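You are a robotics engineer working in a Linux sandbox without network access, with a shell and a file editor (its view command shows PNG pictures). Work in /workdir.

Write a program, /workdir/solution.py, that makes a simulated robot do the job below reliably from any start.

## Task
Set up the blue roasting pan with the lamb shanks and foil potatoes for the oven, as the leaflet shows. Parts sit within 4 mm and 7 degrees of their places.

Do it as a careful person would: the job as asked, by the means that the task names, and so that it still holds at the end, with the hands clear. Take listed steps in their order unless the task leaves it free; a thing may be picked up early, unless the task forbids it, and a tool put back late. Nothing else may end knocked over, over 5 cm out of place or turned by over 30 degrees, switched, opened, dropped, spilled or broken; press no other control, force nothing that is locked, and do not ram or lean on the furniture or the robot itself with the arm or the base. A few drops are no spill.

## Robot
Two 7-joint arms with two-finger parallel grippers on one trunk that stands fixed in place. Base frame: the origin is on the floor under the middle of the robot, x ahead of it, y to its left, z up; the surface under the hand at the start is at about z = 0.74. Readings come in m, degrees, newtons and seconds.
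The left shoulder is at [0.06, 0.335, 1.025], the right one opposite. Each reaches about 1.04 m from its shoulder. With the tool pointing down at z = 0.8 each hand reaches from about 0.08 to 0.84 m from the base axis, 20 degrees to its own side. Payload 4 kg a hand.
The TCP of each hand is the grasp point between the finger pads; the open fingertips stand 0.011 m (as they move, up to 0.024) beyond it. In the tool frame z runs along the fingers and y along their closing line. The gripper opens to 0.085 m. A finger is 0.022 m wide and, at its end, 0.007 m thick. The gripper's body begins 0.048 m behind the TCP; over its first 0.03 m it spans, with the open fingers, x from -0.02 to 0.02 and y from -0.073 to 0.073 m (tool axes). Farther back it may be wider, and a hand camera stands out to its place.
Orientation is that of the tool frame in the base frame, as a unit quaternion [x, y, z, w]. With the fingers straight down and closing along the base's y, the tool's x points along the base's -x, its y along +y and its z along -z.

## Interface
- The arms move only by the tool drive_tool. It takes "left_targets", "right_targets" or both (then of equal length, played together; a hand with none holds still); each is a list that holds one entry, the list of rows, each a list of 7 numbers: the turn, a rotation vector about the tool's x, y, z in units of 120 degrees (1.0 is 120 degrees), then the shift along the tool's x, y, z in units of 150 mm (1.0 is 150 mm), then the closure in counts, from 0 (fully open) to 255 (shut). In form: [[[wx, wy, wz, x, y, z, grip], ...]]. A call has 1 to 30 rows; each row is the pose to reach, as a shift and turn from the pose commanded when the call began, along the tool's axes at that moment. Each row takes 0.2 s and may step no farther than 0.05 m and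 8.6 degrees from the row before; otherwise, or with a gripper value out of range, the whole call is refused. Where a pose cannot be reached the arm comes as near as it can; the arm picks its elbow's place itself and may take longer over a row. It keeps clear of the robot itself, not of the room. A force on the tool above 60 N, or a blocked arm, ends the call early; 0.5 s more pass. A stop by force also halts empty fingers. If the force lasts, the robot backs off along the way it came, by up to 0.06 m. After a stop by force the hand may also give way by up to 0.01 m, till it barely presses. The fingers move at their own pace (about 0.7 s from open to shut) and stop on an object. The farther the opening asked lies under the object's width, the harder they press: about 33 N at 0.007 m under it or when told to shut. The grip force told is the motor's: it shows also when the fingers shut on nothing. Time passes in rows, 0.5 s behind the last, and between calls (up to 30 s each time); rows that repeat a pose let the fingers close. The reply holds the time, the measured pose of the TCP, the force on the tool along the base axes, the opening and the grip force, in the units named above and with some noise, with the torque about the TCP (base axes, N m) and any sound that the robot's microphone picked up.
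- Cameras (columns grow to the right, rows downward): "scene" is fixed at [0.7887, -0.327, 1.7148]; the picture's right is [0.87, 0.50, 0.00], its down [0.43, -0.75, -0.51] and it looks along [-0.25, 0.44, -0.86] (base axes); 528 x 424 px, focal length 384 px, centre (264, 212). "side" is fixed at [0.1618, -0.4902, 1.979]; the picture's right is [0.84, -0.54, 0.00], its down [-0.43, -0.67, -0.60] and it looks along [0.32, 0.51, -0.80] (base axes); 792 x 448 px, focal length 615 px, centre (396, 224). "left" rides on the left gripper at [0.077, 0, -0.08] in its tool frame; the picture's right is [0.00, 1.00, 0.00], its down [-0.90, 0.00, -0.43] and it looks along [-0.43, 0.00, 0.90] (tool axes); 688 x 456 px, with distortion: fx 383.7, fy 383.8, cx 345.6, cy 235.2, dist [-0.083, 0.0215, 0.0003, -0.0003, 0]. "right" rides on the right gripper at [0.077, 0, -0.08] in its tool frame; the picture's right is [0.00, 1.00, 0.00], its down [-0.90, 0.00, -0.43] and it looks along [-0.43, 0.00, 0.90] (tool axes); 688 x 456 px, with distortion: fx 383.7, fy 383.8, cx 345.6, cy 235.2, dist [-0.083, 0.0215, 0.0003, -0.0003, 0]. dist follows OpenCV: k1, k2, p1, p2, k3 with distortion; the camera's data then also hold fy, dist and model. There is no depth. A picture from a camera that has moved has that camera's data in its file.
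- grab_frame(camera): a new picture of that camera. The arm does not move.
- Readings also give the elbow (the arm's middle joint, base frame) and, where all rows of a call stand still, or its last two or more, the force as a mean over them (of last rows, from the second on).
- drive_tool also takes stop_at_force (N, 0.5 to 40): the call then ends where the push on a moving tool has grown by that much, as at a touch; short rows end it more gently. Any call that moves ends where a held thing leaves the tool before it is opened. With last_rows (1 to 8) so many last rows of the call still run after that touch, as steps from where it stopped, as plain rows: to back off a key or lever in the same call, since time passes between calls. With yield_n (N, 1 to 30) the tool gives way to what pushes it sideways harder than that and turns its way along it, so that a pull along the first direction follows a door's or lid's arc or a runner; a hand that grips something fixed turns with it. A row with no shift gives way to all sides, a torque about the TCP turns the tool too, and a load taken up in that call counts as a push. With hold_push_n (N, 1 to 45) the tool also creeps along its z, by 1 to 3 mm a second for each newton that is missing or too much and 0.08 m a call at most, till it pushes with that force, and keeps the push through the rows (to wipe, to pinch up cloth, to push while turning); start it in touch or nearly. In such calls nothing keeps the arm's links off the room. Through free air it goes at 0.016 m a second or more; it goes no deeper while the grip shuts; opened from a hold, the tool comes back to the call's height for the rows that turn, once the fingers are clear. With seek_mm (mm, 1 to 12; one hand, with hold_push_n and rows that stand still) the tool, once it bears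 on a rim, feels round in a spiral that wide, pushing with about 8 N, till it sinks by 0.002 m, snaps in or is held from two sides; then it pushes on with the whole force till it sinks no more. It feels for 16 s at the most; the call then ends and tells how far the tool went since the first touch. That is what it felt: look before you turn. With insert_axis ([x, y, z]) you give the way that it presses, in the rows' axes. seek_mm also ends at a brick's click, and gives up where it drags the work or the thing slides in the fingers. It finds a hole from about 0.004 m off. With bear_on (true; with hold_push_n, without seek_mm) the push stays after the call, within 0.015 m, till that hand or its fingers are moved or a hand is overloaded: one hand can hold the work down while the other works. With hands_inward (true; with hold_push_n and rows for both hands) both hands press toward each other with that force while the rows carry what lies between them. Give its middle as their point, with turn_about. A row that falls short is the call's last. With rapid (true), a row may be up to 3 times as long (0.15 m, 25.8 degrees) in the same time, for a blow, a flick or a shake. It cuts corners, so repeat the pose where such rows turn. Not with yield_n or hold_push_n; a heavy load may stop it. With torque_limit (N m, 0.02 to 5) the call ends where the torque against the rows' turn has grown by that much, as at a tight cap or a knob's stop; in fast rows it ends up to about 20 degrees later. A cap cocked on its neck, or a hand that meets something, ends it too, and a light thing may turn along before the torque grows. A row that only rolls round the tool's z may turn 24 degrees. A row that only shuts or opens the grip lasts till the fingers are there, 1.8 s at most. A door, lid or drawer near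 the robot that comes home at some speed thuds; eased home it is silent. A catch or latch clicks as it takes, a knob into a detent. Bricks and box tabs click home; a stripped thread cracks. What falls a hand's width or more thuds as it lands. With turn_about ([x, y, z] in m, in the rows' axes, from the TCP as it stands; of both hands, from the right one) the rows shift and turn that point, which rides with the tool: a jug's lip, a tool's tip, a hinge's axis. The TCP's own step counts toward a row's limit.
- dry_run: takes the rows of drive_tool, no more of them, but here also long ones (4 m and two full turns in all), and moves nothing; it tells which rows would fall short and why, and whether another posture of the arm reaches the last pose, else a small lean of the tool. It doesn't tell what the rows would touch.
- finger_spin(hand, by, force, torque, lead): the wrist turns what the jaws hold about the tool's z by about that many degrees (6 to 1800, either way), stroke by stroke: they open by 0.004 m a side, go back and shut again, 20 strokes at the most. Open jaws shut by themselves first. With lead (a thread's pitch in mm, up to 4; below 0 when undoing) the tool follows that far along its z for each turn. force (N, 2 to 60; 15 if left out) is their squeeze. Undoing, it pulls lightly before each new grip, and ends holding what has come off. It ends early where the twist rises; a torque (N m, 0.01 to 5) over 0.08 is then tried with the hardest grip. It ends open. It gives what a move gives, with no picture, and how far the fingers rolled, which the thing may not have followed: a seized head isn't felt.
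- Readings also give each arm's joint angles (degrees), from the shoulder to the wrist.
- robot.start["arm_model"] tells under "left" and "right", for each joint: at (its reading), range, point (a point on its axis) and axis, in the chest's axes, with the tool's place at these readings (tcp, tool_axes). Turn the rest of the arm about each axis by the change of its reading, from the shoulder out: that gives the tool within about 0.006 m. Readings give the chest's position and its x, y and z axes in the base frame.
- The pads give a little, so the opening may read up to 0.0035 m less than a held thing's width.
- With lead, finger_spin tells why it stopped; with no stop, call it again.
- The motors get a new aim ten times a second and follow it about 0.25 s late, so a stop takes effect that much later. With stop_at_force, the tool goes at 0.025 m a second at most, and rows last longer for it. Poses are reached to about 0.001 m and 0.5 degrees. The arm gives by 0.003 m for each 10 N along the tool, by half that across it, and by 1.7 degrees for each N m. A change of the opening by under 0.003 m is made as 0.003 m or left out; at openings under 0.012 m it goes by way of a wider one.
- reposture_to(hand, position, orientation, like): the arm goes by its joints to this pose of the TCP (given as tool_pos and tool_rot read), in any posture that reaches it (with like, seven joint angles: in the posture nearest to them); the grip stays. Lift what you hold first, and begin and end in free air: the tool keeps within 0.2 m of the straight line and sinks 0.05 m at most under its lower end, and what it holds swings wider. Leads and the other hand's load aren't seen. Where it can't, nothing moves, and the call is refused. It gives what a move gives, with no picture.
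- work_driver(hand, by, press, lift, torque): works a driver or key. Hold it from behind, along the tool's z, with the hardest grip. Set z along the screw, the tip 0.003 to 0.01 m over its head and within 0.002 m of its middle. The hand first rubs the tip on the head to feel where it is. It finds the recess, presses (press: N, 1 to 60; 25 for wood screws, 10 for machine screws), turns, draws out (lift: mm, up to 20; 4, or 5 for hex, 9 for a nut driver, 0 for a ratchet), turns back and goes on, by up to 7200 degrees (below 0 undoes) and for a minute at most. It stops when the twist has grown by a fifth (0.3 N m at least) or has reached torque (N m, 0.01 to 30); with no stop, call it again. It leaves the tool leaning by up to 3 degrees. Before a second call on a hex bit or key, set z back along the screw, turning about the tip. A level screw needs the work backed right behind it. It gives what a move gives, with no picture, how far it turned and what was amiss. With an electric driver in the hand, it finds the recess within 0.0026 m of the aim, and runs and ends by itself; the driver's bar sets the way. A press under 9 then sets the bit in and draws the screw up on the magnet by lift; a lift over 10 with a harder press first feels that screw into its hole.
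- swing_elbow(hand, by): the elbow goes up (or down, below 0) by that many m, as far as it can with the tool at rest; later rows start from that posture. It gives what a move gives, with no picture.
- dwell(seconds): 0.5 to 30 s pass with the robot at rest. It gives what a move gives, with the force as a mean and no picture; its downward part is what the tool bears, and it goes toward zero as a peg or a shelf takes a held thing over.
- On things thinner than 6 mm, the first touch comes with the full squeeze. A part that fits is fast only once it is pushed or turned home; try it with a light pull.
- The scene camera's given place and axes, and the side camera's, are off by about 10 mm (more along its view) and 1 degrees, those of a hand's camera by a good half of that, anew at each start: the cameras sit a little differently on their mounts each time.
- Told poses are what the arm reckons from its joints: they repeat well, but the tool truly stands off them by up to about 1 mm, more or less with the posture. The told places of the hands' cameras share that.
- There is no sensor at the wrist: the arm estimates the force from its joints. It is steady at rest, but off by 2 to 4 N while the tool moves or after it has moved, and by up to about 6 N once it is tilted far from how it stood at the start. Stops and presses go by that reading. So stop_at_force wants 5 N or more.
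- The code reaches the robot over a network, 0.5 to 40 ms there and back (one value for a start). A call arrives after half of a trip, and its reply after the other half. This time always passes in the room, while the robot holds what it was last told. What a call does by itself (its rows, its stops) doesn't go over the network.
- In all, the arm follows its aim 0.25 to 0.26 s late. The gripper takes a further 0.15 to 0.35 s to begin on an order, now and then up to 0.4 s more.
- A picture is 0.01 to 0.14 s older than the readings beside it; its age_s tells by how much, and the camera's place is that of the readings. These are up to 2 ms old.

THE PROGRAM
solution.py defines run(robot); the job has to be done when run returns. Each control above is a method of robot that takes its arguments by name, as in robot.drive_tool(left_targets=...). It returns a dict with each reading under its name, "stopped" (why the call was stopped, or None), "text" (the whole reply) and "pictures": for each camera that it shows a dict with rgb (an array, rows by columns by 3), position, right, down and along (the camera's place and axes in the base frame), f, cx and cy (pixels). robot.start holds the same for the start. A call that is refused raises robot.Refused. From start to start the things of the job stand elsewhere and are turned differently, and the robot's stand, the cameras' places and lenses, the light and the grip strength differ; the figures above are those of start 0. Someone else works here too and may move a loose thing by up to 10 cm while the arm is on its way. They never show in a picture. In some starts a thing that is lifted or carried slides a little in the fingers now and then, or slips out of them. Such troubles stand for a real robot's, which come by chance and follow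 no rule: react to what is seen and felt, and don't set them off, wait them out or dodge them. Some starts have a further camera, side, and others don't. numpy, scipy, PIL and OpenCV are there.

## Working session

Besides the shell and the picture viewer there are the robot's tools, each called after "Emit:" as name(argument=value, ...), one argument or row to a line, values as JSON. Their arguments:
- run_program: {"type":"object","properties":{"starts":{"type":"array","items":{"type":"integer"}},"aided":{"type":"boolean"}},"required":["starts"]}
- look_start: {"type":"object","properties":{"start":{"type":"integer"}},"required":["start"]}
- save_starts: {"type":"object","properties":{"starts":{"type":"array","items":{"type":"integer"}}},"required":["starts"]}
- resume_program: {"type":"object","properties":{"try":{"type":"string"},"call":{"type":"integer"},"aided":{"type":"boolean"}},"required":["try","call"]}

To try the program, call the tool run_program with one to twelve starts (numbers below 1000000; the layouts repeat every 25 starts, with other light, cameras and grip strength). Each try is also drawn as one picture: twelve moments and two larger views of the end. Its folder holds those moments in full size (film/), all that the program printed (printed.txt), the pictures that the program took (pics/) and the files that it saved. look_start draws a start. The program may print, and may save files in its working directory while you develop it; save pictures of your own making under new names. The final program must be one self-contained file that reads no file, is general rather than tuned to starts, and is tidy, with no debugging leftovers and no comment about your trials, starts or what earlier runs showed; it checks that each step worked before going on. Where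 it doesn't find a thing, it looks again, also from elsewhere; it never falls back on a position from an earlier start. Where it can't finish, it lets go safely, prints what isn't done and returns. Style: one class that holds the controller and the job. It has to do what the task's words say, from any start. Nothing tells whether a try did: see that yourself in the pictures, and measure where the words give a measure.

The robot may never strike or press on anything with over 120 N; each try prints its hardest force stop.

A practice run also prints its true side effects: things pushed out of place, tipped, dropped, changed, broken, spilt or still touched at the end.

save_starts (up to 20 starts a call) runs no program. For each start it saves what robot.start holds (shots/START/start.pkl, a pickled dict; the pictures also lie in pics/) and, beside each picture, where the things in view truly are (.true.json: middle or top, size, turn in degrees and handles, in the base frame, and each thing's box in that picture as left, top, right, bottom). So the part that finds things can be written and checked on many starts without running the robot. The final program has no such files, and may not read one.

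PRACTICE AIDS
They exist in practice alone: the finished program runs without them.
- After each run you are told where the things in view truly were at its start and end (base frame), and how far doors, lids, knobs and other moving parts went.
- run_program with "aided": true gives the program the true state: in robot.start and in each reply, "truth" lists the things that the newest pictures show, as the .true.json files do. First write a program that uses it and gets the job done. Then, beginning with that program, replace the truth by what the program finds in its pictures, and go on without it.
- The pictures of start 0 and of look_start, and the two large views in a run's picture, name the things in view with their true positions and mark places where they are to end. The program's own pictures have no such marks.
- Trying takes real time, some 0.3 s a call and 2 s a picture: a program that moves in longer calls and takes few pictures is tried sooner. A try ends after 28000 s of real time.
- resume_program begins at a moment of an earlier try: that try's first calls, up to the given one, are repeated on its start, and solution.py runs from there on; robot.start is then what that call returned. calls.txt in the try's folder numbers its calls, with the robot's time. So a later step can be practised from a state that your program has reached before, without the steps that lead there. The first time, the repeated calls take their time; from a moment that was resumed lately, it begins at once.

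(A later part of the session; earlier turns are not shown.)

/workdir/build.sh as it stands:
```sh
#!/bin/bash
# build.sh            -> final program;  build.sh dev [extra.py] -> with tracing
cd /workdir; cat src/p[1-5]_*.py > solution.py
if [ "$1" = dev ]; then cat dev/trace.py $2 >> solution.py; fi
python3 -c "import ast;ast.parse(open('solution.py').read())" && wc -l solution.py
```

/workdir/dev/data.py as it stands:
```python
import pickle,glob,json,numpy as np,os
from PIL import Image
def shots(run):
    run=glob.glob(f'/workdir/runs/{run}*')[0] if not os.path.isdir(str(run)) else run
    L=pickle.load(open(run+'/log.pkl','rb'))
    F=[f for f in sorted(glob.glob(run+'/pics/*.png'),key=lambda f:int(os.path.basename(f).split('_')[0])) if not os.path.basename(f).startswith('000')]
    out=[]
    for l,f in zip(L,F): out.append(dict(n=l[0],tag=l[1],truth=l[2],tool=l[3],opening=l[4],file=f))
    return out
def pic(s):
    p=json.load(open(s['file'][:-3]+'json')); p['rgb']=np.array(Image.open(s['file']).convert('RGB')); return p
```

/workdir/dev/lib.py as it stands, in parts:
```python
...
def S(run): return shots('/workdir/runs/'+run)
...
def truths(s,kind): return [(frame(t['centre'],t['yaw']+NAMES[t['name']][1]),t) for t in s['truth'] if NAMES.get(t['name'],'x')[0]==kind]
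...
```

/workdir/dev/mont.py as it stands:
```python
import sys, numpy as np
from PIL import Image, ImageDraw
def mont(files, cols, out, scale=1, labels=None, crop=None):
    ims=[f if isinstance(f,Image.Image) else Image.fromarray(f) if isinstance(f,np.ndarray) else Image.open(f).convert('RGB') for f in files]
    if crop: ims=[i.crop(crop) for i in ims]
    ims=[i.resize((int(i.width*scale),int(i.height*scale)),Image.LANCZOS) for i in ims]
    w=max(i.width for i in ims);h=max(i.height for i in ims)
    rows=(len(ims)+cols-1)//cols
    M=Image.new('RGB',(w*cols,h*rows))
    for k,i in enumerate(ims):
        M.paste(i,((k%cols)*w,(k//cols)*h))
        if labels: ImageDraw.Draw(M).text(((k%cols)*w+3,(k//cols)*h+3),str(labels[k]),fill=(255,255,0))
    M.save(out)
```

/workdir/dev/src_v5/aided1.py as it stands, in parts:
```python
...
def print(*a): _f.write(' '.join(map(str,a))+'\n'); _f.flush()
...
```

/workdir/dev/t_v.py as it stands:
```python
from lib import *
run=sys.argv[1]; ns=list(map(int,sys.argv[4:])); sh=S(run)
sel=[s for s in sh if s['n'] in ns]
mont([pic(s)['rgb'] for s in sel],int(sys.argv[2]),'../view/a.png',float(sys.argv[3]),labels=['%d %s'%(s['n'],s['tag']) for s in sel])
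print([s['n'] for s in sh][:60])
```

View /workdir/view/a.png

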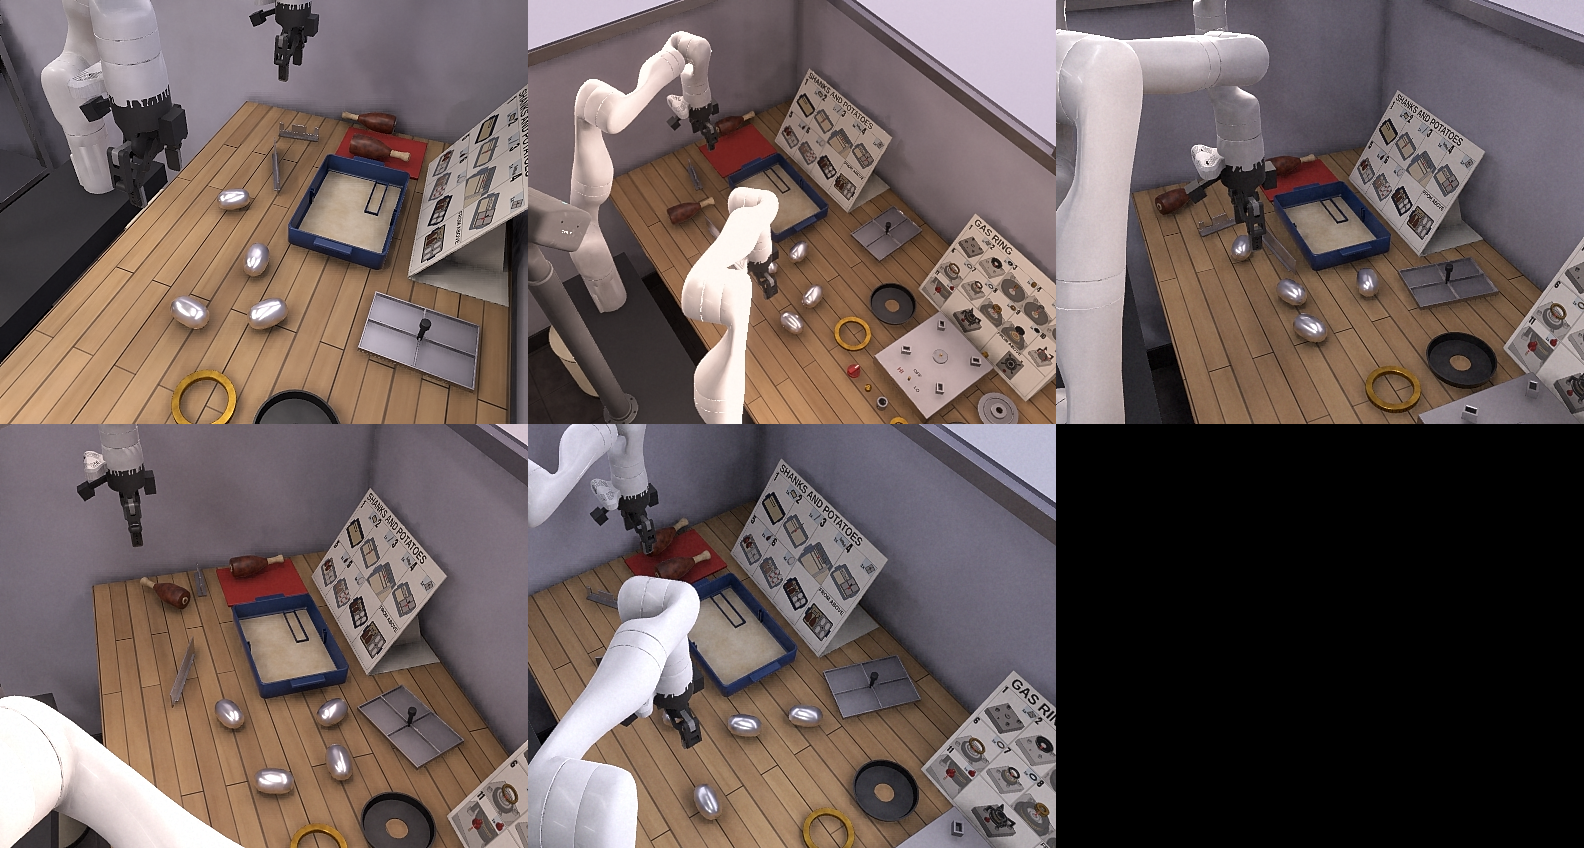

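```bash
cd /workdir; ./build.sh dev
```

```text
1616 solution.py
```

Emit:
run_program(
  starts=[416,509,516,609,500,501,502,503],
  aided=true,
)

```text
start 416: the program ran to its end; ended at 452 s after 308 calls; force stops 0; side effects: none; picture: runs/033_start416/film.png
truly, at the start (base frame, m): pan divider middle [0.438, 0.314, 0.762], turned -177.0 degrees; bone rest middle [0.497, 0.614, 0.761], turned 78.0 degrees; potato rack middle [0.895, 0.05, 0.768], turned 94.0 degrees; lamb shank middle [0.753, 0.755, 0.77], turned 0.0 degrees; lamb shank middle [0.415, 0.477, 0.769], turned -6.0 degrees; foil-wrapped potato middle [0.49, 0.152, 0.764], turned -35.0 degrees; foil-wrapped potato middle [0.452, -0.049, 0.764], turned 103.0 degrees; foil-wrapped potato middle [0.61, 0.141, 0.764], turned -158.0 degrees; foil-wrapped potato middle [0.554, -0.012, 0.764], turned 21.0 degrees; flame ring middle [0.58, -0.17, 0.746], turned -90.0 degrees; gas knob middle [0.513, -0.26, 0.752], turned -90.0 degrees; blue roasting pan middle [0.68, 0.365, 0.766], turned -90.0 degrees; gas jet middle [0.515, -0.32, 0.749], turned -90.0 degrees
truly, at the end (base frame, m): pan divider middle [0.679, 0.366, 0.767], turned -90.0 degrees; bone rest middle [0.726, 0.442, 0.766], turned 90.0 degrees; potato rack middle [0.679, 0.288, 0.773], turned 90.0 degrees; lamb shank middle [0.681, 0.408, 0.774], turned 0.0 degrees; lamb shank middle [0.68, 0.475, 0.774], turned 0.0 degrees; foil-wrapped potato middle [0.726, 0.255, 0.773], turned -1.0 degrees; foil-wrapped potato middle [0.631, 0.253, 0.773], turned 178.0 degrees; foil-wrapped potato middle [0.726, 0.321, 0.773], turned 177.0 degrees; foil-wrapped potato middle [0.632, 0.321, 0.773], turned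 -1.0 degrees; inner crown middle [0.513, -0.447, 0.748], turned -90.0 degrees; blue roasting pan middle [0.68, 0.365, 0.766], turned -90.0 degrees; gas jet middle [0.515, -0.32, 0.749], turned -90.0 degrees; flame cap middle [0.508, -0.533, 0.747], turned -90.0 degrees; gas knob middle [0.513, -0.26, 0.752], turned -90.0 degrees
The pan is set up as the leaflet shows.

start 509: the program ran to its end; ended at 491 s after 323 calls; force stops 0; side effects: none; picture: runs/033_start509/film.png
truly, at the start (base frame, m): pan divider middle [0.455, 0.551, 0.762], turned -156.0 degrees; bone rest middle [0.454, 0.73, 0.761], turned 8.0 degrees; potato rack middle [0.882, 0.185, 0.768], turned -91.0 degrees; lamb shank middle [0.627, 0.856, 0.771], turned 178.0 degrees; lamb shank middle [0.694, 0.7, 0.779], turned -3.0 degrees; foil-wrapped potato middle [0.54, 0.229, 0.764], turned 97.0 degrees; foil-wrapped potato middle [0.479, 0.061, 0.764], turned 170.0 degrees; foil-wrapped potato middle [0.412, 0.383, 0.764], turned 37.0 degrees; foil-wrapped potato middle [0.613, 0.116, 0.764], turned 50.0 degrees; flame ring middle [0.58, -0.07, 0.746], turned -90.0 degrees; gas knob middle [0.513, -0.16, 0.752], turned -90.0 degrees; gas jet middle [0.515, -0.22, 0.749], turned -90.0 degrees; blue roasting pan middle [0.68, 0.465, 0.766], turned -90.0 degrees
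truly, at the end (base frame, m): pan divider middle [0.681, 0.465, 0.767], turned 90.0 degrees; bone rest middle [0.726, 0.541, 0.766], turned 90.0 degrees; potato rack middle [0.681, 0.388, 0.773], turned -90.0 degrees; lamb shank middle [0.68, 0.508, 0.774], turned 0.0 degrees; lamb shank middle [0.681, 0.574, 0.774], turned 0.0 degrees; foil-wrapped potato middle [0.634, 0.354, 0.773], turned 0.0 degrees; foil-wrapped potato middle [0.632, 0.42, 0.773], turned -179.0 degrees; foil-wrapped potato middle [0.728, 0.354, 0.773], turned 1.0 degrees; foil-wrapped potato middle [0.729, 0.42, 0.773], turned -1.0 degrees; flame cap middle [0.508, -0.433, 0.747], turned -90.0 degrees; blue roasting pan middle [0.68, 0.465, 0.766], turned -90.0 degrees; gas jet middle [0.515, -0.22, 0.749], turned -90.0 degrees
The pan is set up as the leaflet shows.

start 516: the program ran to its end; ended at 764 s after 442 calls; force stops 0; side effects: none; picture: runs/033_start516/film.png
truly, at the start (base frame, m): pan divider middle [0.438, 0.314, 0.762], turned -177.0 degrees; bone rest middle [0.497, 0.614, 0.761], turned 78.0 degrees; potato rack middle [0.895, 0.05, 0.768], turned 94.0 degrees; lamb shank middle [0.753, 0.755, 0.77], turned 0.0 degrees; lamb shank middle [0.415, 0.477, 0.769], turned -6.0 degrees; foil-wrapped potato middle [0.49, 0.152, 0.764], turned -35.0 degrees; foil-wrapped potato middle [0.452, -0.049, 0.764], turned 103.0 degrees; foil-wrapped potato middle [0.61, 0.141, 0.764], turned -158.0 degrees; foil-wrapped potato middle [0.554, -0.012, 0.764], turned 21.0 degrees; blue roasting pan middle [0.68, 0.365, 0.766], turned -90.0 degrees; flame ring middle [0.58, -0.17, 0.746], turned -90.0 degrees; gas knob middle [0.513, -0.26, 0.752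], turned -90.0 degrees; red meat board middle [0.693, 0.645, 0.745], turned -90.0 degrees; gas jet middle [0.515, -0.32, 0.749], turned -90.0 degrees
truly, at the end (base frame, m): pan divider middle [0.68, 0.365, 0.767], turned -90.0 degrees; bone rest middle [0.726, 0.441, 0.766], turned 90.0 degrees; potato rack middle [0.681, 0.288, 0.773], turned 90.0 degrees; lamb shank middle [0.719, 0.713, 0.779], turned 0.0 degrees; lamb shank middle [0.681, 0.445, 0.774], turned 33.0 degrees; foil-wrapped potato middle [0.49, 0.152, 0.764], turned -35.0 degrees; foil-wrapped potato middle [0.452, -0.049, 0.764], turned 103.0 degrees; foil-wrapped potato middle [0.61, 0.141, 0.764], turned -158.0 degrees; foil-wrapped potato middle [0.554, -0.012, 0.764], turned 21.0 degrees; blue roasting pan middle [0.68, 0.365, 0.766], turned -90.0 degrees; gas jet middle [0.515, -0.32, 0.749], turned -90.0 degrees; gas knob middle [0.513, -0.26, 0.752], turned -90.0 degrees
Cannot go on: the shank will not go into its place
Not done: the shank is not in its place at (0, 43) mm from the pan's middle.
Not done: the potato is not in its place at (48, -110) mm from the pan's middle.
Not done: the potato is not in its place at (-48, -110) mm from the pan's middle.
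Not done: the potato is not in its place at (48, -44) mm from the pan's middle.
Not done: the potato is not in its place at (-48, -44) mm from the pan's middle.

start 609: the program ran to its end; ended at 297 s after 207 calls; force stops 0; side effects: none; picture: runs/033_start609/film.png
truly, at the start (base frame, m): pan divider middle [0.454, 0.551, 0.762], turned -156.0 degrees; bone rest middle [0.453, 0.731, 0.761], turned 8.0 degrees; potato rack middle [0.882, 0.186, 0.768], turned -91.0 degrees; lamb shank middle [0.627, 0.856, 0.771], turned 178.0 degrees; lamb shank middle [0.693, 0.701, 0.779], turned -3.0 degrees; foil-wrapped potato middle [0.54, 0.23, 0.764], turned 97.0 degrees; foil-wrapped potato middle [0.479, 0.062, 0.764], turned 170.0 degrees; foil-wrapped potato middle [0.412, 0.383, 0.764], turned 37.0 degrees; foil-wrapped potato middle [0.613, 0.116, 0.764], turned 50.0 degrees; gas knob middle [0.513, -0.16, 0.752], turned -90.0 degrees; blue roasting pan middle [0.68, 0.465, 0.766], turned -90.0 degrees; flame ring middle [0.58, -0.07, 0.746], turned -90.0 degrees; red meat board middle [0.693, 0.746, 0.745], turned -90.0 degrees; gas jet middle [0.515, -0.22, 0.749], turned -90.0 degrees
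truly, at the end (base frame, m): pan divider middle [0.681, 0.465, 0.767], turned 90.0 degrees; bone rest middle [0.726, 0.541, 0.766], turned 90.0 degrees; potato rack middle [0.678, 0.376, 0.797], turned -90.0 degrees; lamb shank middle [0.627, 0.856, 0.771], turned 178.0 degrees; lamb shank middle [0.693, 0.701, 0.779], turned -3.0 degrees; foil-wrapped potato middle [0.54, 0.23, 0.764], turned 97.0 degrees; foil-wrapped potato middle [0.479, 0.062, 0.764], turned 170.0 degrees; foil-wrapped potato middle [0.412, 0.383, 0.764], turned 37.0 degrees; foil-wrapped potato middle [0.613, 0.116, 0.764], turned 50.0 degrees; flame cap middle [0.508, -0.433, 0.747], turned -90.0 degrees; inner crown middle [0.513, -0.347, 0.748], turned -90.0 degrees; pot support middle [0.569, -0.579, 0.787], turned -90.0 degrees; blue roasting pan middle [0.68, 0.465, 0.766], turned -90.0 degrees; gas jet middle [0.515, -0.22, 0.749], turned -90.0 degrees; pot support middle [0.615, -0.579, 0.787], turned -90.0 degrees; ring cover middle [0.616, -0.465, 0.746], turned -90.0 degrees
Cannot go on: a rack is not to be found
Not done: the rack is not in its place at (0, -77) mm from the pan's middle.
Not done: the shank is not in its place at (0, 109) mm from the pan's middle.
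Not done: the shank is not in its place at (0, 43) mm from the pan's middle.
Not done: the potato is not in its place at (48, -110) mm from the pan's middle.
Not done: the potato is not in its place at (-48, -110) mm from the pan's middle.
Not done: the potato is not in its place at (48, -44) mm from the pan's middle.
Not done: the potato is not in its place at (-48, -44) mm from the pan's middle.

start 500: the program ran to its end; ended at 379 s after 244 calls; force stops 0; side effects: none; picture: runs/033_start500/film.png
truly, at the start (base frame, m): pan divider middle [0.452, 0.362, 0.762], turned -118.0 degrees; bone rest middle [0.474, 0.587, 0.761], turned -55.0 degrees; potato rack middle [0.886, 0.007, 0.768], turned 72.0 degrees; lamb shank middle [0.714, 0.693, 0.779], turned 15.0 degrees; lamb shank middle [0.697, 0.565, 0.779], turned -2.0 degrees; foil-wrapped potato middle [0.457, 0.188, 0.764], turned -149.0 degrees; foil-wrapped potato middle [0.405, -0.036, 0.764], turned 85.0 degrees; foil-wrapped potato middle [0.699, 0.019, 0.764], turned -40.0 degrees; foil-wrapped potato middle [0.569, 0.072, 0.764], turned 139.0 degrees; red meat board middle [0.695, 0.611, 0.745], turned -89.0 degrees; blue roasting pan middle [0.68, 0.315, 0.766], turned -90.0 degrees; flame ring middle [0.58, -0.22, 0.746], turned -90.0 degrees
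truly, at the end (base frame, m): pan divider middle [0.681, 0.315, 0.767], turned -90.0 degrees; bone rest middle [0.726, 0.39, 0.766], turned 90.0 degrees; potato rack middle [0.68, 0.238, 0.773], turned 90.0 degrees; lamb shank middle [0.681, 0.425, 0.774], turned 0.0 degrees; lamb shank middle [0.68, 0.357, 0.774], turned 0.0 degrees; foil-wrapped potato middle [0.727, 0.203, 0.773], turned 180.0 degrees; foil-wrapped potato middle [0.632, 0.271, 0.773], turned 178.0 degrees; foil-wrapped potato middle [0.728, 0.27, 0.773], turned 1.0 degrees; foil-wrapped potato middle [0.631, 0.204, 0.773], turned 180.0 degrees; gas jet middle [0.515, -0.37, 0.749], turned -90.0 degrees; blue roasting pan middle [0.68, 0.315, 0.766], turned -90.0 degrees; inner crown middle [0.513, -0.497, 0.748], turned -90.0 degrees; gas knob middle [0.513, -0.31, 0.752], turned -90.0 degrees; flame cap middle [0.508, -0.583, 0.747], turned -90.0 degrees
The pan is set up as the leaflet shows.

start 501: the program ran to its end; ended at 405 s after 257 calls; force stops 0; side effects: none; picture: runs/033_start501/film.png
truly, at the start (base frame, m): pan divider middle [0.575, 0.351, 0.762], turned -8.0 degrees; bone rest middle [0.543, 0.616, 0.761], turned -67.0 degrees; potato rack middle [0.895, -0.029, 0.768], turned 2.0 degrees; lamb shank middle [0.777, 0.646, 0.779], turned -19.0 degrees; lamb shank middle [0.436, 0.537, 0.769], turned 73.0 degrees; foil-wrapped potato middle [0.483, 0.335, 0.764], turned 139.0 degrees; foil-wrapped potato middle [0.397, 0.031, 0.764], turned -79.0 degrees; foil-wrapped potato middle [0.486, 0.22, 0.764], turned 79.0 degrees; foil-wrapped potato middle [0.646, 0.051, 0.764], turned 18.0 degrees; flame ring middle [0.63, -0.22, 0.746],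 turned -90.0 degrees; gas knob middle [0.563, -0.31, 0.752], turned -90.0 degrees; blue roasting pan middle [0.73, 0.315, 0.766], turned -90.0 degrees
truly, at the end (base frame, m): pan divider middle [0.73, 0.315, 0.767], turned -90.0 degrees; bone rest middle [0.776, 0.392, 0.766], turned -90.0 degrees; potato rack middle [0.731, 0.239, 0.773], turned 90.0 degrees; lamb shank middle [0.732, 0.425, 0.774], turned 0.0 degrees; lamb shank middle [0.729, 0.359, 0.774], turned 0.0 degrees; foil-wrapped potato middle [0.779, 0.204, 0.773], turned 178.0 degrees; foil-wrapped potato middle [0.683, 0.272, 0.773], turned -3.0 degrees; foil-wrapped potato middle [0.684, 0.207, 0.773], turned -2.0 degrees; foil-wrapped potato middle [0.777, 0.272, 0.773], turned -2.0 degrees; gas jet middle [0.565, -0.37, 0.749], turned -90.0 degrees; inner crown middle [0.563, -0.497, 0.748], turned -90.0 degrees; blue roasting pan middle [0.73, 0.315, 0.766], turned -90.0 degrees; gas knob middle [0.563, -0.31, 0.752], turned -90.0 degrees; flame cap middle [0.558, -0.583, 0.747], turned -90.0 degrees
The pan is set up as the leaflet shows.

start 502: the program ran to its end; ended at 542 s after 355 calls; force stops 0; side effects: none; picture: runs/033_start502/film.png
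truly, at the start (base frame, m): pan divider middle [0.421, 0.433, 0.762], turned 107.0 degrees; bone rest middle [0.426, 0.746, 0.761], turned -177.0 degrees; potato rack middle [0.812, 0.096, 0.768], turned 159.0 degrees; lamb shank middle [0.693, 0.743, 0.779], turned 4.0 degrees; lamb shank middle [0.42, 0.575, 0.769], turned 141.0 degrees; foil-wrapped potato middle [0.463, 0.163, 0.764], turned 166.0 degrees; foil-wrapped potato middle [0.471, -0.009, 0.764], turned 106.0 degrees; foil-wrapped potato middle [0.464, 0.312, 0.764], turned -108.0 degrees; foil-wrapped potato middle [0.655, 0.15, 0.764], turned -3.0 degrees; red meat board middle [0.693, 0.697, 0.745], turned -90.0 degrees; flame ring middle [0.58, -0.12, 0.746], turned -90.0 degrees; gas knob middle [0.513, -0.21, 0.752], turned -90.0 degrees; blue roasting pan middle [0.68, 0.415, 0.766], turned -90.0 degrees; gas jet middle [0.515, -0.27, 0.749], turned -90.0 degrees
truly, at the end (base frame, m): pan divider middle [0.681, 0.415, 0.767], turned 90.0 degrees; bone rest middle [0.726, 0.491, 0.766], turned -90.0 degrees; potato rack middle [0.681, 0.338, 0.773], turned 90.0 degrees; lamb shank middle [0.681, 0.524, 0.774], turned 1.0 degrees; lamb shank middle [0.681, 0.458, 0.774], turned 0.0 degrees; foil-wrapped potato middle [0.631, 0.304, 0.773], turned -178.0 degrees; foil-wrapped potato middle [0.632, 0.37, 0.773], turned 177.0 degrees; foil-wrapped potato middle [0.729, 0.305, 0.773], turned 178.0 degrees; foil-wrapped potato middle [0.729, 0.371, 0.773], turned 0.0 degrees; inner crown middle [0.513, -0.397, 0.748], turned -90.0 degrees; flame cap middle [0.508, -0.483, 0.747], turned -90.0 degrees; blue roasting pan middle [0.68, 0.415, 0.766], turned -90.0 degrees; gas jet middle [0.515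, -0.27, 0.749], turned -90.0 degrees; pot support middle [0.569, -0.629, 0.787], turned -90.0 degrees; gas knob middle [0.513, -0.21, 0.752], turned -90.0 degrees; ring cover middle [0.616, -0.515, 0.746], turned -90.0 degrees
The pan is set up as the leaflet shows.

start 503: the program ran to its end; ended at 473 s after 308 calls; force stops 0; side effects: none; picture: runs/033_start503/film.png
truly, at the start (base frame, m): pan divider middle [0.518, 0.274, 0.762], turned 8.0 degrees; bone rest middle [0.415, 0.439, 0.761], turned 13.0 degrees; potato rack middle [0.846, 0.004, 0.768], turned -97.0 degrees; lamb shank middle [0.694, 0.643, 0.779], turned 4.0 degrees; lamb shank middle [0.352, 0.598, 0.769], turned 24.0 degrees; foil-wrapped potato middle [0.493, 0.097, 0.764], turned -67.0 degrees; foil-wrapped potato middle [0.438, 0.303, 0.764], turned -119.0 degrees; foil-wrapped potato middle [0.665, 0.061, 0.764], turned -109.0 degrees; foil-wrapped potato middle [0.489, -0.025, 0.764], turned 119.0 degrees; red meat board middle [0.693, 0.597, 0.745], turned -90.0 degrees
truly, at the end (base frame, m): pan divider middle [0.681, 0.316, 0.767], turned 90.0 degrees; bone rest middle [0.726, 0.39, 0.766], turned 90.0 degrees; potato rack middle [0.681, 0.238, 0.773], turned -90.0 degrees; lamb shank middle [0.679, 0.423, 0.774], turned 0.0 degrees; lamb shank middle [0.681, 0.357, 0.774], turned 0.0 degrees; foil-wrapped potato middle [0.728, 0.204, 0.773], turned 1.0 degrees; foil-wrapped potato middle [0.728, 0.271, 0.773], turned -180.0 degrees; foil-wrapped potato middle [0.632, 0.203, 0.773], turned 178.0 degrees; foil-wrapped potato middle [0.633, 0.271, 0.773], turned 180.0 degrees; blue roasting pan middle [0.68, 0.315, 0.766], turned -90.0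 degrees; gas knob middle [0.513, -0.31, 0.752], turned -90.0 degrees
The pan is set up as the leaflet shows.
```

```bash
cd /workdir; awk '/seat rack/{f=1} f' runs/033_start609/dev.txt | cut -c1-170 | head -60; echo; awk '/seat shank/{f=1} f' runs/033_start516/dev.txt | grep -v "   refresh\|   refine\|    rim\|close_in\|stopped in row" | cut -c1-150 | head -120
```

```text
112 t=177 == seat rack (0, -77, 28) try 1 cpu 20
115 t=182     see rack0 1 1.0 [ 201.6 -279.9   24.5] -0.8 m0.95 other 0.55 TRUE-off [ 0.1  1.1 -1.5] -0 tilt 0
115 t=182     refine rack0 1 [ 201.6 -280.2   23. ] -0.9 m0.87 TRUE-off [0.  1.3 0. ] -0 tilt 0
115 t=182 take rack0 c13 d0 x0 w18 o40 r40 (24,6) -> [ -0.1 -77.   28. ] -0.0
118 t=185     close_in rack0 1 [ 202.1 -280.    24.6] -0.9 m0.93 TRUE-off [-0.4  1.1 -1.6] -0 tilt 0
118 t=185     close_in rack0 2 [ 202.1 -280.2   23. ] -1.1 m0.77 TRUE-off [-0.4  1.4  0. ] 0 tilt 0
121 t=190   took 0.0175 TRUE-off [0.6 0.9 0.7] -0 tilt 0
      ! 123 stopped in row 19 (left hand): the held thing left the tool; the commanded pose is now the measured one
123 t=196   SLIPPED 0.0 [ -5.3 -80.  134. ] 15.3 TRUE-off [ -2.2 -10.2 -51. ] -0 tilt 24
125 t=199   released 0.04 TRUE-off [ -2.2 -11.9  24. ] 0 tilt 24
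128 t=201     rim [-0.1  0.1] 0.00 TRUE-off [ 0.1  0.2 21. ] 0 tilt 0
131 t=204     refresh divider8 1 [ 1.   0.1 22. ] -0.0 m0.87 TRUE-off [-0.3  0.   0. ] 0 tilt 0
131 t=204     see rack0 1 1.0 None m0.00 other 0.69 
131 t=204     see rack0 1 0.72 [  21.4 -103.    30.1] -0.1 m0.58 other 0.69 TRUE-off [-23.7  14.1  21.9] 0 tilt 24
134 t=208     see rack0 1 1.0 None m0.00 other 0.68 
134 t=208     see rack0 1 0.72 [  2.7 -90.1  84.5] -0.2 m0.72 other 0.61 TRUE-off [ -5.    1.2 -32.5] 0 tilt 24
137 t=212     refresh divider8 1 [ 1.   0.2 22. ] -0.1 m0.86 TRUE-off [-0.3 -0.1  0. ] 0 tilt 0
137 t=212     see rack0 1 1.0 None m0.00 other 0.74 
137 t=212     see rack0 1 0.72 [  22.5 -102.7   27.9] -0.1 m0.60 other 0.74 TRUE-off [-24.9  13.8  24.1] 0 tilt 24
140 t=216     see rack0 1 1.0 None m0.00 other 0.67 
140 t=216     see rack0 1 0.72 [ -29.1 -102.3   27.4] -0.1 m0.62 other 0.58 TRUE-off [26.8 13.4 24.6] 0 tilt 24
143 t=219     see rack0 1 1.0 None m0.00 other 0.59 
143 t=219     see rack0 1 0.72 None m0.00 other 0.59 
146 t=223     see rack0 1 0.72 [ -15.9 -103.6   31.4] -0.0 m0.55 other 0.71 TRUE-off [13.5 14.7 20.6] 0 tilt 24
149 t=226     see rack0 1 1.0 None m0.00 other 0.73 
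149 t=226     see rack0 1 0.72 None m0.00 other 0.63 
152 t=229     see rack0 1 0.72 [ 51.1 -90.5  74.7] -0.0 T4 m0.54 other 0.76 TRUE-off [-53.4   1.6 -22.7] 0 tilt 24
155 t=232     see rack0 1 1.0 None m0.00 other 0.67 
155 t=232     see rack0 1 0.72 None m0.00 other 0.67 
158 t=236     see rack0 1 0.72 [ 47.9 -97.9  38.2] -1.1 T4 m0.71 other 0.70 TRUE-off [-50.4   8.1  13.8] 1 tilt 24
161 t=239     see rack0 1 1.0 None m0.00 other 0.70 
161 t=239     see rack0 1 0.72 None m0.00 other 0.70 
164 t=243     see rack0 1 0.72 None m0.00 other 0.48 
167 t=247     see rack0 1 0.72 None m0.00 other 0.75 
185 t=267     see rack0 6 0.72 None m0.00 other 0.44 
185 t=267     see rack0 6 0.72 None m0.00 other 0.44 
203 t=289     see rack0 6 0.72 [  5.2 -65.8  94.4] -0.1 m0.64 other 0.93 TRUE-off [ -7.4 -23.  -42.4] 0 tilt 24
206 t=292     refresh divider8 1 [ 0.9  0.2 22. ] -0.0 m0.88 TRUE-off [-0.2 -0.   0. ] 0 tilt 0
206 t=292     see rack0 1 1.0 None m0.00 other 0.69 
206 t=292     see rack0 1 0.72 None m0.00 other 0.62 
206 t=292     see rack0 6 0.72 None m0.00 other 0.56 
FINAL div(1,0) res(-0,0)
END t 297.0 calls 207 pics 55 open 7 tries [2, 2, 1, 0, 0, 0, 0, 0, 0]

104 t=171 == seat shank (0, 109, 29) try 1 cpu 18
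107 t=178     see shank2 1 1.0 [-264.7  111.9   22.1] -6.8 m0.76 other 0.36 TRUE-off [0.2 0.2 1.9] 1 tilt 0
107 t=178 take shank2 c49 d0 x-24 w56 o74 r74 (0,30) -> [  0.2 109.   29. ] -0.1
113 t=188   took 0.0536 TRUE-off [ 0.9  0.4 -1. ] 1 tilt 0
115 t=192   carried 0.0536 [-23.3 101.7 117. ] -0.4 TRUE-off [ 0.7  4.6 -7.6] -1 tilt 0
119 t=199   lowered [-0.5 -4.   7.4] [-1.1, 0.1, -5.2] 0.0536 TRUE-off [1.3 0.  1. ] -1 tilt 1
121 t=202   released 0.074 TRUE-off [ 1.3 -1.   0. ] -1 tilt 0
127 t=207     see shank2 1 1.0 [  1.5 108.2  27.9] -1.0 m0.78 other 0.34 TRUE-off [-0.  -0.2  1.1] -0 tilt 0
127 t=207 SEATED shank2 (0, 109, 29) [ 1.3 -0.7  0. ] TRUE-off [ 1.3 -1.   0. ] -1 tilt 0
127 t=207 == seat shank (0, 43, 29) try 1 cpu 20
130 t=212     see shank1 1 1.0 [ 73.7 389.8  23.4] 0.2 m0.69 other 0.39 TRUE-off [-0.2  0.2  1.6] -0 tilt 44
135 t=216   tumbled shank1 [ 73.9 389.9  23.9] 0.2 TRUE-off [-0.4  0.2  1.1] -0 tilt 44
135 t=216 MAKE-WAY shank1
135 t=216 take shank1 c50 d0 x44 w18 o34 r34 (10,39) -> [ 42.1 358.   34. ] 0.2
141 t=226   took 0.0164 TRUE-off [0.  0.5 0.4] -0 tilt 44
144 t=235   released 0.0344 TRUE-off [  0.6  33.  -10. ] -0 tilt 120
150 t=244     see shank1 1 1.0 [ 42.5 391.1  23. ] -0.0 m0.72 other 0.40 TRUE-off [-0.  -0.1  1. ] 0 tilt 120
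153 t=246     see shank1 1 1.0 [ 42.5 391.1  22.5] -0.0 m0.73 other 0.47 TRUE-off [ 0.  -0.1  1.5] 0 tilt 120
158 t=251   tumbled shank1 [ 42.3 391.1  22.9] -0.1 TRUE-off [ 0.2 -0.1  1.1] 0 tilt 120
158 t=251 == seat shank (0, 43, 29) try 2 cpu 24
158 t=251 MAKE-WAY shank1
158 t=251 take shank1 c48 d0 x44 w18 o26 r34 (10,29) -> [ 42.3 346.1  34. ] -0.1
164 t=263   took 0.016 TRUE-off [ 1.2 -0.3  1.9] -0 tilt 120
167 t=270   released 0.0344 TRUE-off [1.2 0.9 0. ] 1 tilt 120
173 t=279     see shank1 1 1.0 [ 44.1 346.7  32.8] 0.6 m0.71 other 0.33 TRUE-off [-0.6  0.3  1.2] 0 tilt 120
173 t=279 == seat shank (0, 43, 29) try 3 cpu 28
173 t=279 take shank1 c172 d15 x-14 w55 o72 r58 (10,0) -> [ 0.1 43.  29. ] -0.1
179 t=290   took 0.0536 TRUE-off [-0.6  0.5 -0.3] 0 tilt 120
181 t=296   carried 0.0536 [-16.8  42.  122.6] -0.0 TRUE-off [-1.6 -0.1  1.5] -0 tilt 118
182 t=297   BLOCKED [ 0.8 -0.5 62.4] [1.6, 1.8, -0.2] 0.0536 TRUE-off [ 1.4 36.   0. ] 33 tilt 0
184 t=303   carried 0.0536 [ 24.7 347.1 119.7] 1.0 TRUE-off [-2.   0.6 -5.6] -0 tilt 120
188 t=311   lowered [ 0.2 -0.2  5.9] [1.0, 1.9, -3.3] 0.0536 TRUE-off [-1.   0.5  1. ] -1 tilt 120
190 t=313   released 0.072 TRUE-off [ 1.4 37.   0. ] 33 tilt 0
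196 t=321     see shank1 1 1.0 [ 41.6 347.   32.6] 0.1 m0.73 other 0.47 TRUE-off [-0.1 -0.   1.4] -0 tilt 120
196 t=321 == seat shank (0, 43, 29) try 4 cpu 29
196 t=321 take shank1 c195 d15 x-24 w56 o74 r60 (10,0) -> [ 0.1 43.  29. ] -0.1
202 t=332   took 0.0536 TRUE-off [-0.8  0.1 -0.9] -0 tilt 120
204 t=336   carried 0.0536 [-27.5  43.8 119.7] -0.1 TRUE-off [-0.8  0.1 -1.4] 0 tilt 120
205 t=338   BLOCKED [-0.  -0.  58.6] [1.3, 1.0, 1.0] 0.0536 TRUE-off [ 1.4 37.   0. ] 33 tilt 0
207 t=342   carried 0.0536 [ 16.3 346.1 119.4] -0.2 TRUE-off [-0.5  0.  -0.9] 0 tilt 120
210 t=349   lowered [-0.4 -0.5  2.4] [-0.1, 1.3, -3.7] 0.0536 TRUE-off [-1.2 -0.2  1. ] -0 tilt 120
212 t=352   released 0.074 TRUE-off [ 1.4 37.   0. ] 33 tilt 0
218 t=360     see shank1 1 1.0 [ 41.1 346.7  32.2] -0.4 m0.71 other 0.33 TRUE-off [-0.6  0.3  1.8] 0 tilt 120
218 t=360 == seat shank (0, 43, 29) try 5 cpu 30
218 t=360 take shank1 c212 d15 x-14 w55 o72 r58 (20,0) -> [ 0.1 43.  29. ] -0.1
224 t=372   took 0.0536 TRUE-off [ 0.1  0.1 -0.6] 1 tilt 120
226 t=377   carried 0.0536 [-20.1  44.1 119.9] -0.7 TRUE-off [ 0.1 -0.  -0.5] 1 tilt 119
227 t=378   BLOCKED [-0.4 -0.4 58. ] [0.7, 2.1, -3.0] 0.0536 TRUE-off [ 1.4 37.   0. ] 33 tilt 0
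229 t=382   carried 0.0536 [ 20.5 346.9 118.6] -0.2 TRUE-off [ 0.4  0.2 -1.3] 0 tilt 120
232 t=389   lowered [-0.4 -0.1  1.4] [1.0, 2.7, -3.1] 0.0536 TRUE-off [-0.3  1.1  1. ] 1 tilt 120
234 t=392   released 0.072 TRUE-off [ 1.4 37.   0. ] 33 tilt 0
240 t=400     see shank1 1 1.0 [ 40.7 347.6  33. ] -0.1 m0.72 other 0.45 TRUE-off [-0.2  0.4  1. ] 0 tilt 120
240 t=400 == seat shank (0, 43, 29) try 6 cpu 31
240 t=400 take shank1 c233 d15 x-14 w55 o72 r58 (10,0) -> [ 0.1 43.  29. ] -0.1
246 t=410   took 0.0536 TRUE-off [0.5 0.6 0.8] 0 tilt 120
248 t=415   carried 0.0536 [-16.   43.7 120.7] 0.2 TRUE-off [0.8 0.3 0.5] 1 tilt 120
249 t=417   BLOCKED [ 0.4  0.2 56.9] [0.4, 1.1, -1.9] 0.0536 TRUE-off [ 1.4 37.   0. ] 33 tilt 0
251 t=421   carried 0.0536 [ 25.9 347.9 121.2] -0.4 TRUE-off [-0.3  0.2 -2.1] 0 tilt 120
255 t=429   lowered [ 0.1 -0.7  3.9] [0.6, 1.9, -3.2] 0.0536 TRUE-off [ 0.1 -0.4  1. ] 0 tilt 120
257 t=432   released 0.072 TRUE-off [ 1.4 37.   0. ] 33 tilt 0
263 t=441     see shank1 1 1.0 [ 41.4 347.5  33. ] 0.2 m0.71 other 0.39 TRUE-off [ 0.1 -0.4  1. ] -0 tilt 120
263 t=441 == seat shank (0, 43, 29) try 7 cpu 32
263 t=441 take shank1 c240 d15 x-14 w55 o72 r58 (30,0) -> [ 0.1 43.  29. ] -0.1
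269 t=454   took 0.0536 TRUE-off [-0.6  0.3 -0.9] -0 tilt 120
271 t=458   carried 0.0536 [-23.5  43.2 117.8] -0.5 TRUE-off [-0.2  0.9 -0.7] 0 tilt 120
272 t=460   BLOCKED [-0.5  0.3 58.3] [0.8, 1.7, -2.2] 0.0536 TRUE-off [ 1.4 37.   0. ] 33 tilt 0
274 t=464   carried 0.0536 [ 19.  347.8 117.7] 0.5 TRUE-off [-0.7  0.2 -0.6] 1 tilt 120
277 t=471   lowered [ 0.3 -0.4  2.1] [0.5, 1.7, -3.6] 0.0536 TRUE-off [-0.1  0.7  1. ] 0 tilt 120
279 t=474   released 0.072 TRUE-off [ 1.4 37.   0. ] 33 tilt 0
285 t=481     see shank1 1 1.0 [ 41.8 347.8  32.7] 0.2 m0.72 other 0.32 TRUE-off [-0.3  0.2  1.3] -0 tilt 120
285 t=481 == seat shank (0, 43, 29) try 8 cpu 32
285 t=481 take shank1 c249 d15 x-24 w56 o74 r60 (10,0) -> [ 0.1 43.  29. ] -0.1
291 t=493   took 0.0536 TRUE-off [-0.7  0.7 -1.5] -0 tilt 120
293 t=498   carried 0.0536 [-26.9  43.2 119.9] 0.1 TRUE-off [-0.3  0.7 -1.5] -0 tilt 120
294 t=500   BLOCKED [ 0.1  0.3 58.9] [0.4, 1.4, -1.3] 0.0536 TRUE-off [ 1.4 37.   0. ] 33 tilt 0
296 t=504   carried 0.0536 [ 17.  347.6 120.4] 0.1 TRUE-off [-1.2  0.3 -1. ] -0 tilt 120
299 t=511   lowered [-0.3 -0.3  2.8] [0.4, 1.2, -3.8] 0.0536 TRUE-off [-0.4  0.3  1. ] -0 tilt 120
301 t=514   released 0.074 TRUE-off [ 1.4 37.   0. ] 33 tilt 1
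307 t=521     see shank1 1 1.0 [ 41.4 347.5  32.8] 0.1 m0.71 other 0.31 TRUE-off [0.1 0.5 1.2] -0 tilt 120
307 t=521 == seat shank (0, 43, 29) try 9 cpu 33
307 t=521 take shank1 c257 d15 x-14 w55 o72 r58 (20,0) -> [ 0.1 43.  29. ] -0.1
313 t=532   took 0.0536 TRUE-off [ 0.2  0.8 -0.2] -0 tilt 120
315 t=537   carried 0.0536 [-20.2  42.8 119.5] -0.1 TRUE-off [0.2 0.2 0. ] 0 tilt 120
316 t=539   BLOCKED [ 0.3  0.1 57.4] [1.3, 2.0, -2.6] 0.0536 TRUE-off [ 1.4 37.   0. ] 33 tilt 0
318 t=543   carried 0.0536 [ 22.9 347.2 121.4] -0.2 TRUE-off [-0.1  0.9 -0.2] 0 tilt 120
321 t=550   lowered [-0.1 -1.7  1.3] [0.9, 1.6, -3.1] 0.0536 TRUE-off [ 0.4 -1.6  1. ] -0 tilt 120
323 t=552   released 0.072 TRUE-off [ 1.4 37.   0. ] 33 tilt 0
329 t=561     see shank1 1 1.0 [ 40.6 346.9  32.9] -0.2 m0.72 other 0.32 TRUE-off [-0.1  0.2  1.1] 0 tilt 120
329 t=561 == seat shank (0, 43, 29) try 10 cpu 34
329 t=561 take shank1 c260 d15 x-14 w55 o72 r58 (10,0) -> [ 0.1 43.  29. ] -0.1
335 t=572   took 0.0536 TRUE-off [ 0.4  0.6 -0.1] 0 tilt 120
337 t=577   carried 0.0536 [-16.8  43.7 120.1] -0.1 TRUE-off [0.5 0.3 0. ] 0 tilt 120
338 t=579   BLOCKED [ 0.1  0.3 57.9] [0.9, 0.9, -2.9] 0.0536 TRUE-off [ 1.4 37.   0. ] 33 tilt 0
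340 t=583   carried 0.0536 [ 24.4 346.4 122.2] -0.3 TRUE-off [ 0.2  0.6 -0.2] 0 tilt 120
343 t=590   lowered [-0.3  0.1  0.7] [0.5, 2.2, -2.9] 0.0536 TRUE-off [0.4 0.2 0. ] 0 tilt 120
345 t=592   released 0.072 TRUE-off [ 1.4 37.   0. ] 33 tilt 0
351 t=601     see shank1 1 1.0 [ 40.6 347.1  32.9] -0.8 m0.71 other 0.43 TRUE-off [-0.1 -0.1  1.1] -0 tilt 120
351 t=601 == seat shank (0, 43, 29) try 11 cpu 35
351 t=601 take shank1 c293 d15 x-24 w56 o60 r60 (10,0) -> [ 0.1 43.  29. ] -0.1
357 t=613   took 0.0536 TRUE-off [ 0.1  0.9 -0.4] 0 tilt 120
359 t=617   carried 0.0536 [-26.1  43.  118.9] 0.1 TRUE-off [-0.1 -0.1 -0.5] 1 tilt 120
360 t=619   BLOCKED [ 0.7 -0.7 57.9] [-0.9, 1.2, -1.3] 0.0536 TRUE-off [ 1.4 37.   0. ] 33 tilt 0
362 t=623   carried 0.0536 [ 15.4 347.2 121.2] -0.8 TRUE-off [ 0.3  1.1 -0.9] 1 tilt 120
365 t=630   lowered [-0.3  0.   1.5] [0.8, 1.7, -3.7] 0.0536 TRUE-off [ 0. -0.  1.] 1 tilt 120
367 t=633   released 0.06 TRUE-off [ 1.4 37.   0. ] 33 tilt 1
373 t=641     see shank1 1 1.0 [ 40.6 346.5  32.9] -1.1 m0.72 other 0.45 TRUE-off [-0.1  0.5  1.1] 0 tilt 120
373 t=641 == seat shank (0, 43, 29) try 12 cpu 36
373 t=641 take shank1 c311 d15 x-14 w55 o72 r58 (10,0) -> [ 0.1 43.  29. ] -0.1
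379 t=652   took 0.0536 TRUE-off [ 0.8  0.5 -1.1] 0 tilt 120
381 t=657   carried 0.0536 [-16.5  43.  120.8] 0.1 TRUE-off [1.1 0.  1.3] 1 tilt 120
382 t=659   BLOCKED [ 1.  -0.7 65. ] [1.2, 1.2, -4.0] 0.0536 TRUE-off [ 1.4 37.   0. ] 33 tilt 0
384 t=663   carried 0.0536 [ 25.3 346.3 121.5] -1.2 TRUE-off [ 1.3  1.  -0.5] 0 tilt 120
388 t=671   lowered [-0.3  0.4  3.4] [1.2, 0.7, -3.6] 0.0536 TRUE-off [0.9 1.5 1. ] 1 tilt 120
390 t=674   released 0.072 TRUE-off [ 1.4 37.   0. ] 33 tilt 0
396 t=682     see shank1 1 1.0 [ 41.6 347.9  32.9] -0.8 m0.72 other 0.42 TRUE-off [-0.1  0.1  1.1] -0 tilt 120
396 t=682 == seat shank (0, 43, 29) try 13 cpu 37
396 t=682 take shank1 c335 d15 x-14 w55 o58 r58 (30,0) -> [ 0.1 43.  29. ] -0.1
402 t=692   took 0.0536 TRUE-off [ 0.3 -0.   0.4] -0 tilt 120
404 t=697   carried 0.0536 [-23.3  43.4 118.6] -0.2 TRUE-off [0.6 0.7 0.5] 0 tilt 120
405 t=699   BLOCKED [-0.4 -0.  57.1] [0.5, 1.4, -3.1] 0.0536 TRUE-off [ 1.4 37.   0. ] 33 tilt 0
```

```bash
cd /workdir/dev; python3 - <<'E'
from lib import *
for s in S('033_start516'):
    if 120<s['n']<200: print(s['n'],s['tag'],[(np.round(np.array(t['centre'][:2])-[.68,.365],3).tolist(),t['yaw']) for T,t in truths(s,'shank')])
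E
python3 t_v.py 033_start609 3 0.75 128 131 134 143 149 158 >/dev/null; grep -n "PUSHED" ../runs/033_*/dev.txt | cut -c1-160
```

```text
124 look_at/measure_rim [([0.073, 0.39], 0.0), ([0.001, 0.108], -1.0)]
127 look_at/locate [([0.073, 0.39], 0.0), ([0.001, 0.108], -1.0)]
130 look_at/locate [([0.073, 0.39], 0.0), ([0.001, 0.108], -1.0)]
132 look_at/refine [([0.073, 0.39], 0.0), ([0.001, 0.108], -1.0)]
135 look_at/refine [([0.073, 0.39], 0.0), ([0.001, 0.108], -1.0)]
138 close_in/take [([0.073, 0.39], 0.0), ([0.001, 0.108], -1.0)]
147 look_at/measure_rim [([0.042, 0.391], 0.0), ([0.001, 0.108], -1.0)]
150 look_at/locate [([0.042, 0.391], 0.0), ([0.001, 0.108], -1.0)]
153 look_at/locate [([0.042, 0.391], 0.0), ([0.001, 0.108], -1.0)]
155 look_at/refine [([0.042, 0.391], 0.0), ([0.001, 0.108], -1.0)]
158 look_at/refine [([0.042, 0.391], 0.0), ([0.001, 0.108], -1.0)]
161 close_in/take [([0.042, 0.391], 0.0), ([0.001, 0.108], -1.0)]
170 look_at/measure_rim [([0.043, 0.347], 1.0), ([0.001, 0.108], -1.0)]
173 look_at/locate [([0.043, 0.347], 1.0), ([0.001, 0.108], -1.0)]
176 close_in/take [([0.043, 0.347], 1.0), ([0.001, 0.108], -1.0)]
193 look_at/measure_rim [([0.041, 0.347], 0.0), ([0.001, 0.08], 33.0)]
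196 look_at/locate [([0.041, 0.347], 0.0), ([0.001, 0.08], 33.0)]
199 close_in/take [([0.041, 0.347], 0.0), ([0.001, 0.08], 33.0)]
../runs/033_start416/dev.txt:104:175 t=270       PUSHED shank (0, 109, 29) [-1.  2.  0.] drive_tool set_fingers let_go let_go
../runs/033_start503/dev.txt:165:256 t=405       PUSHED divider (0, 0, 22) [0. 2. 0.] drive_tool set_fingers let_go let_go
```

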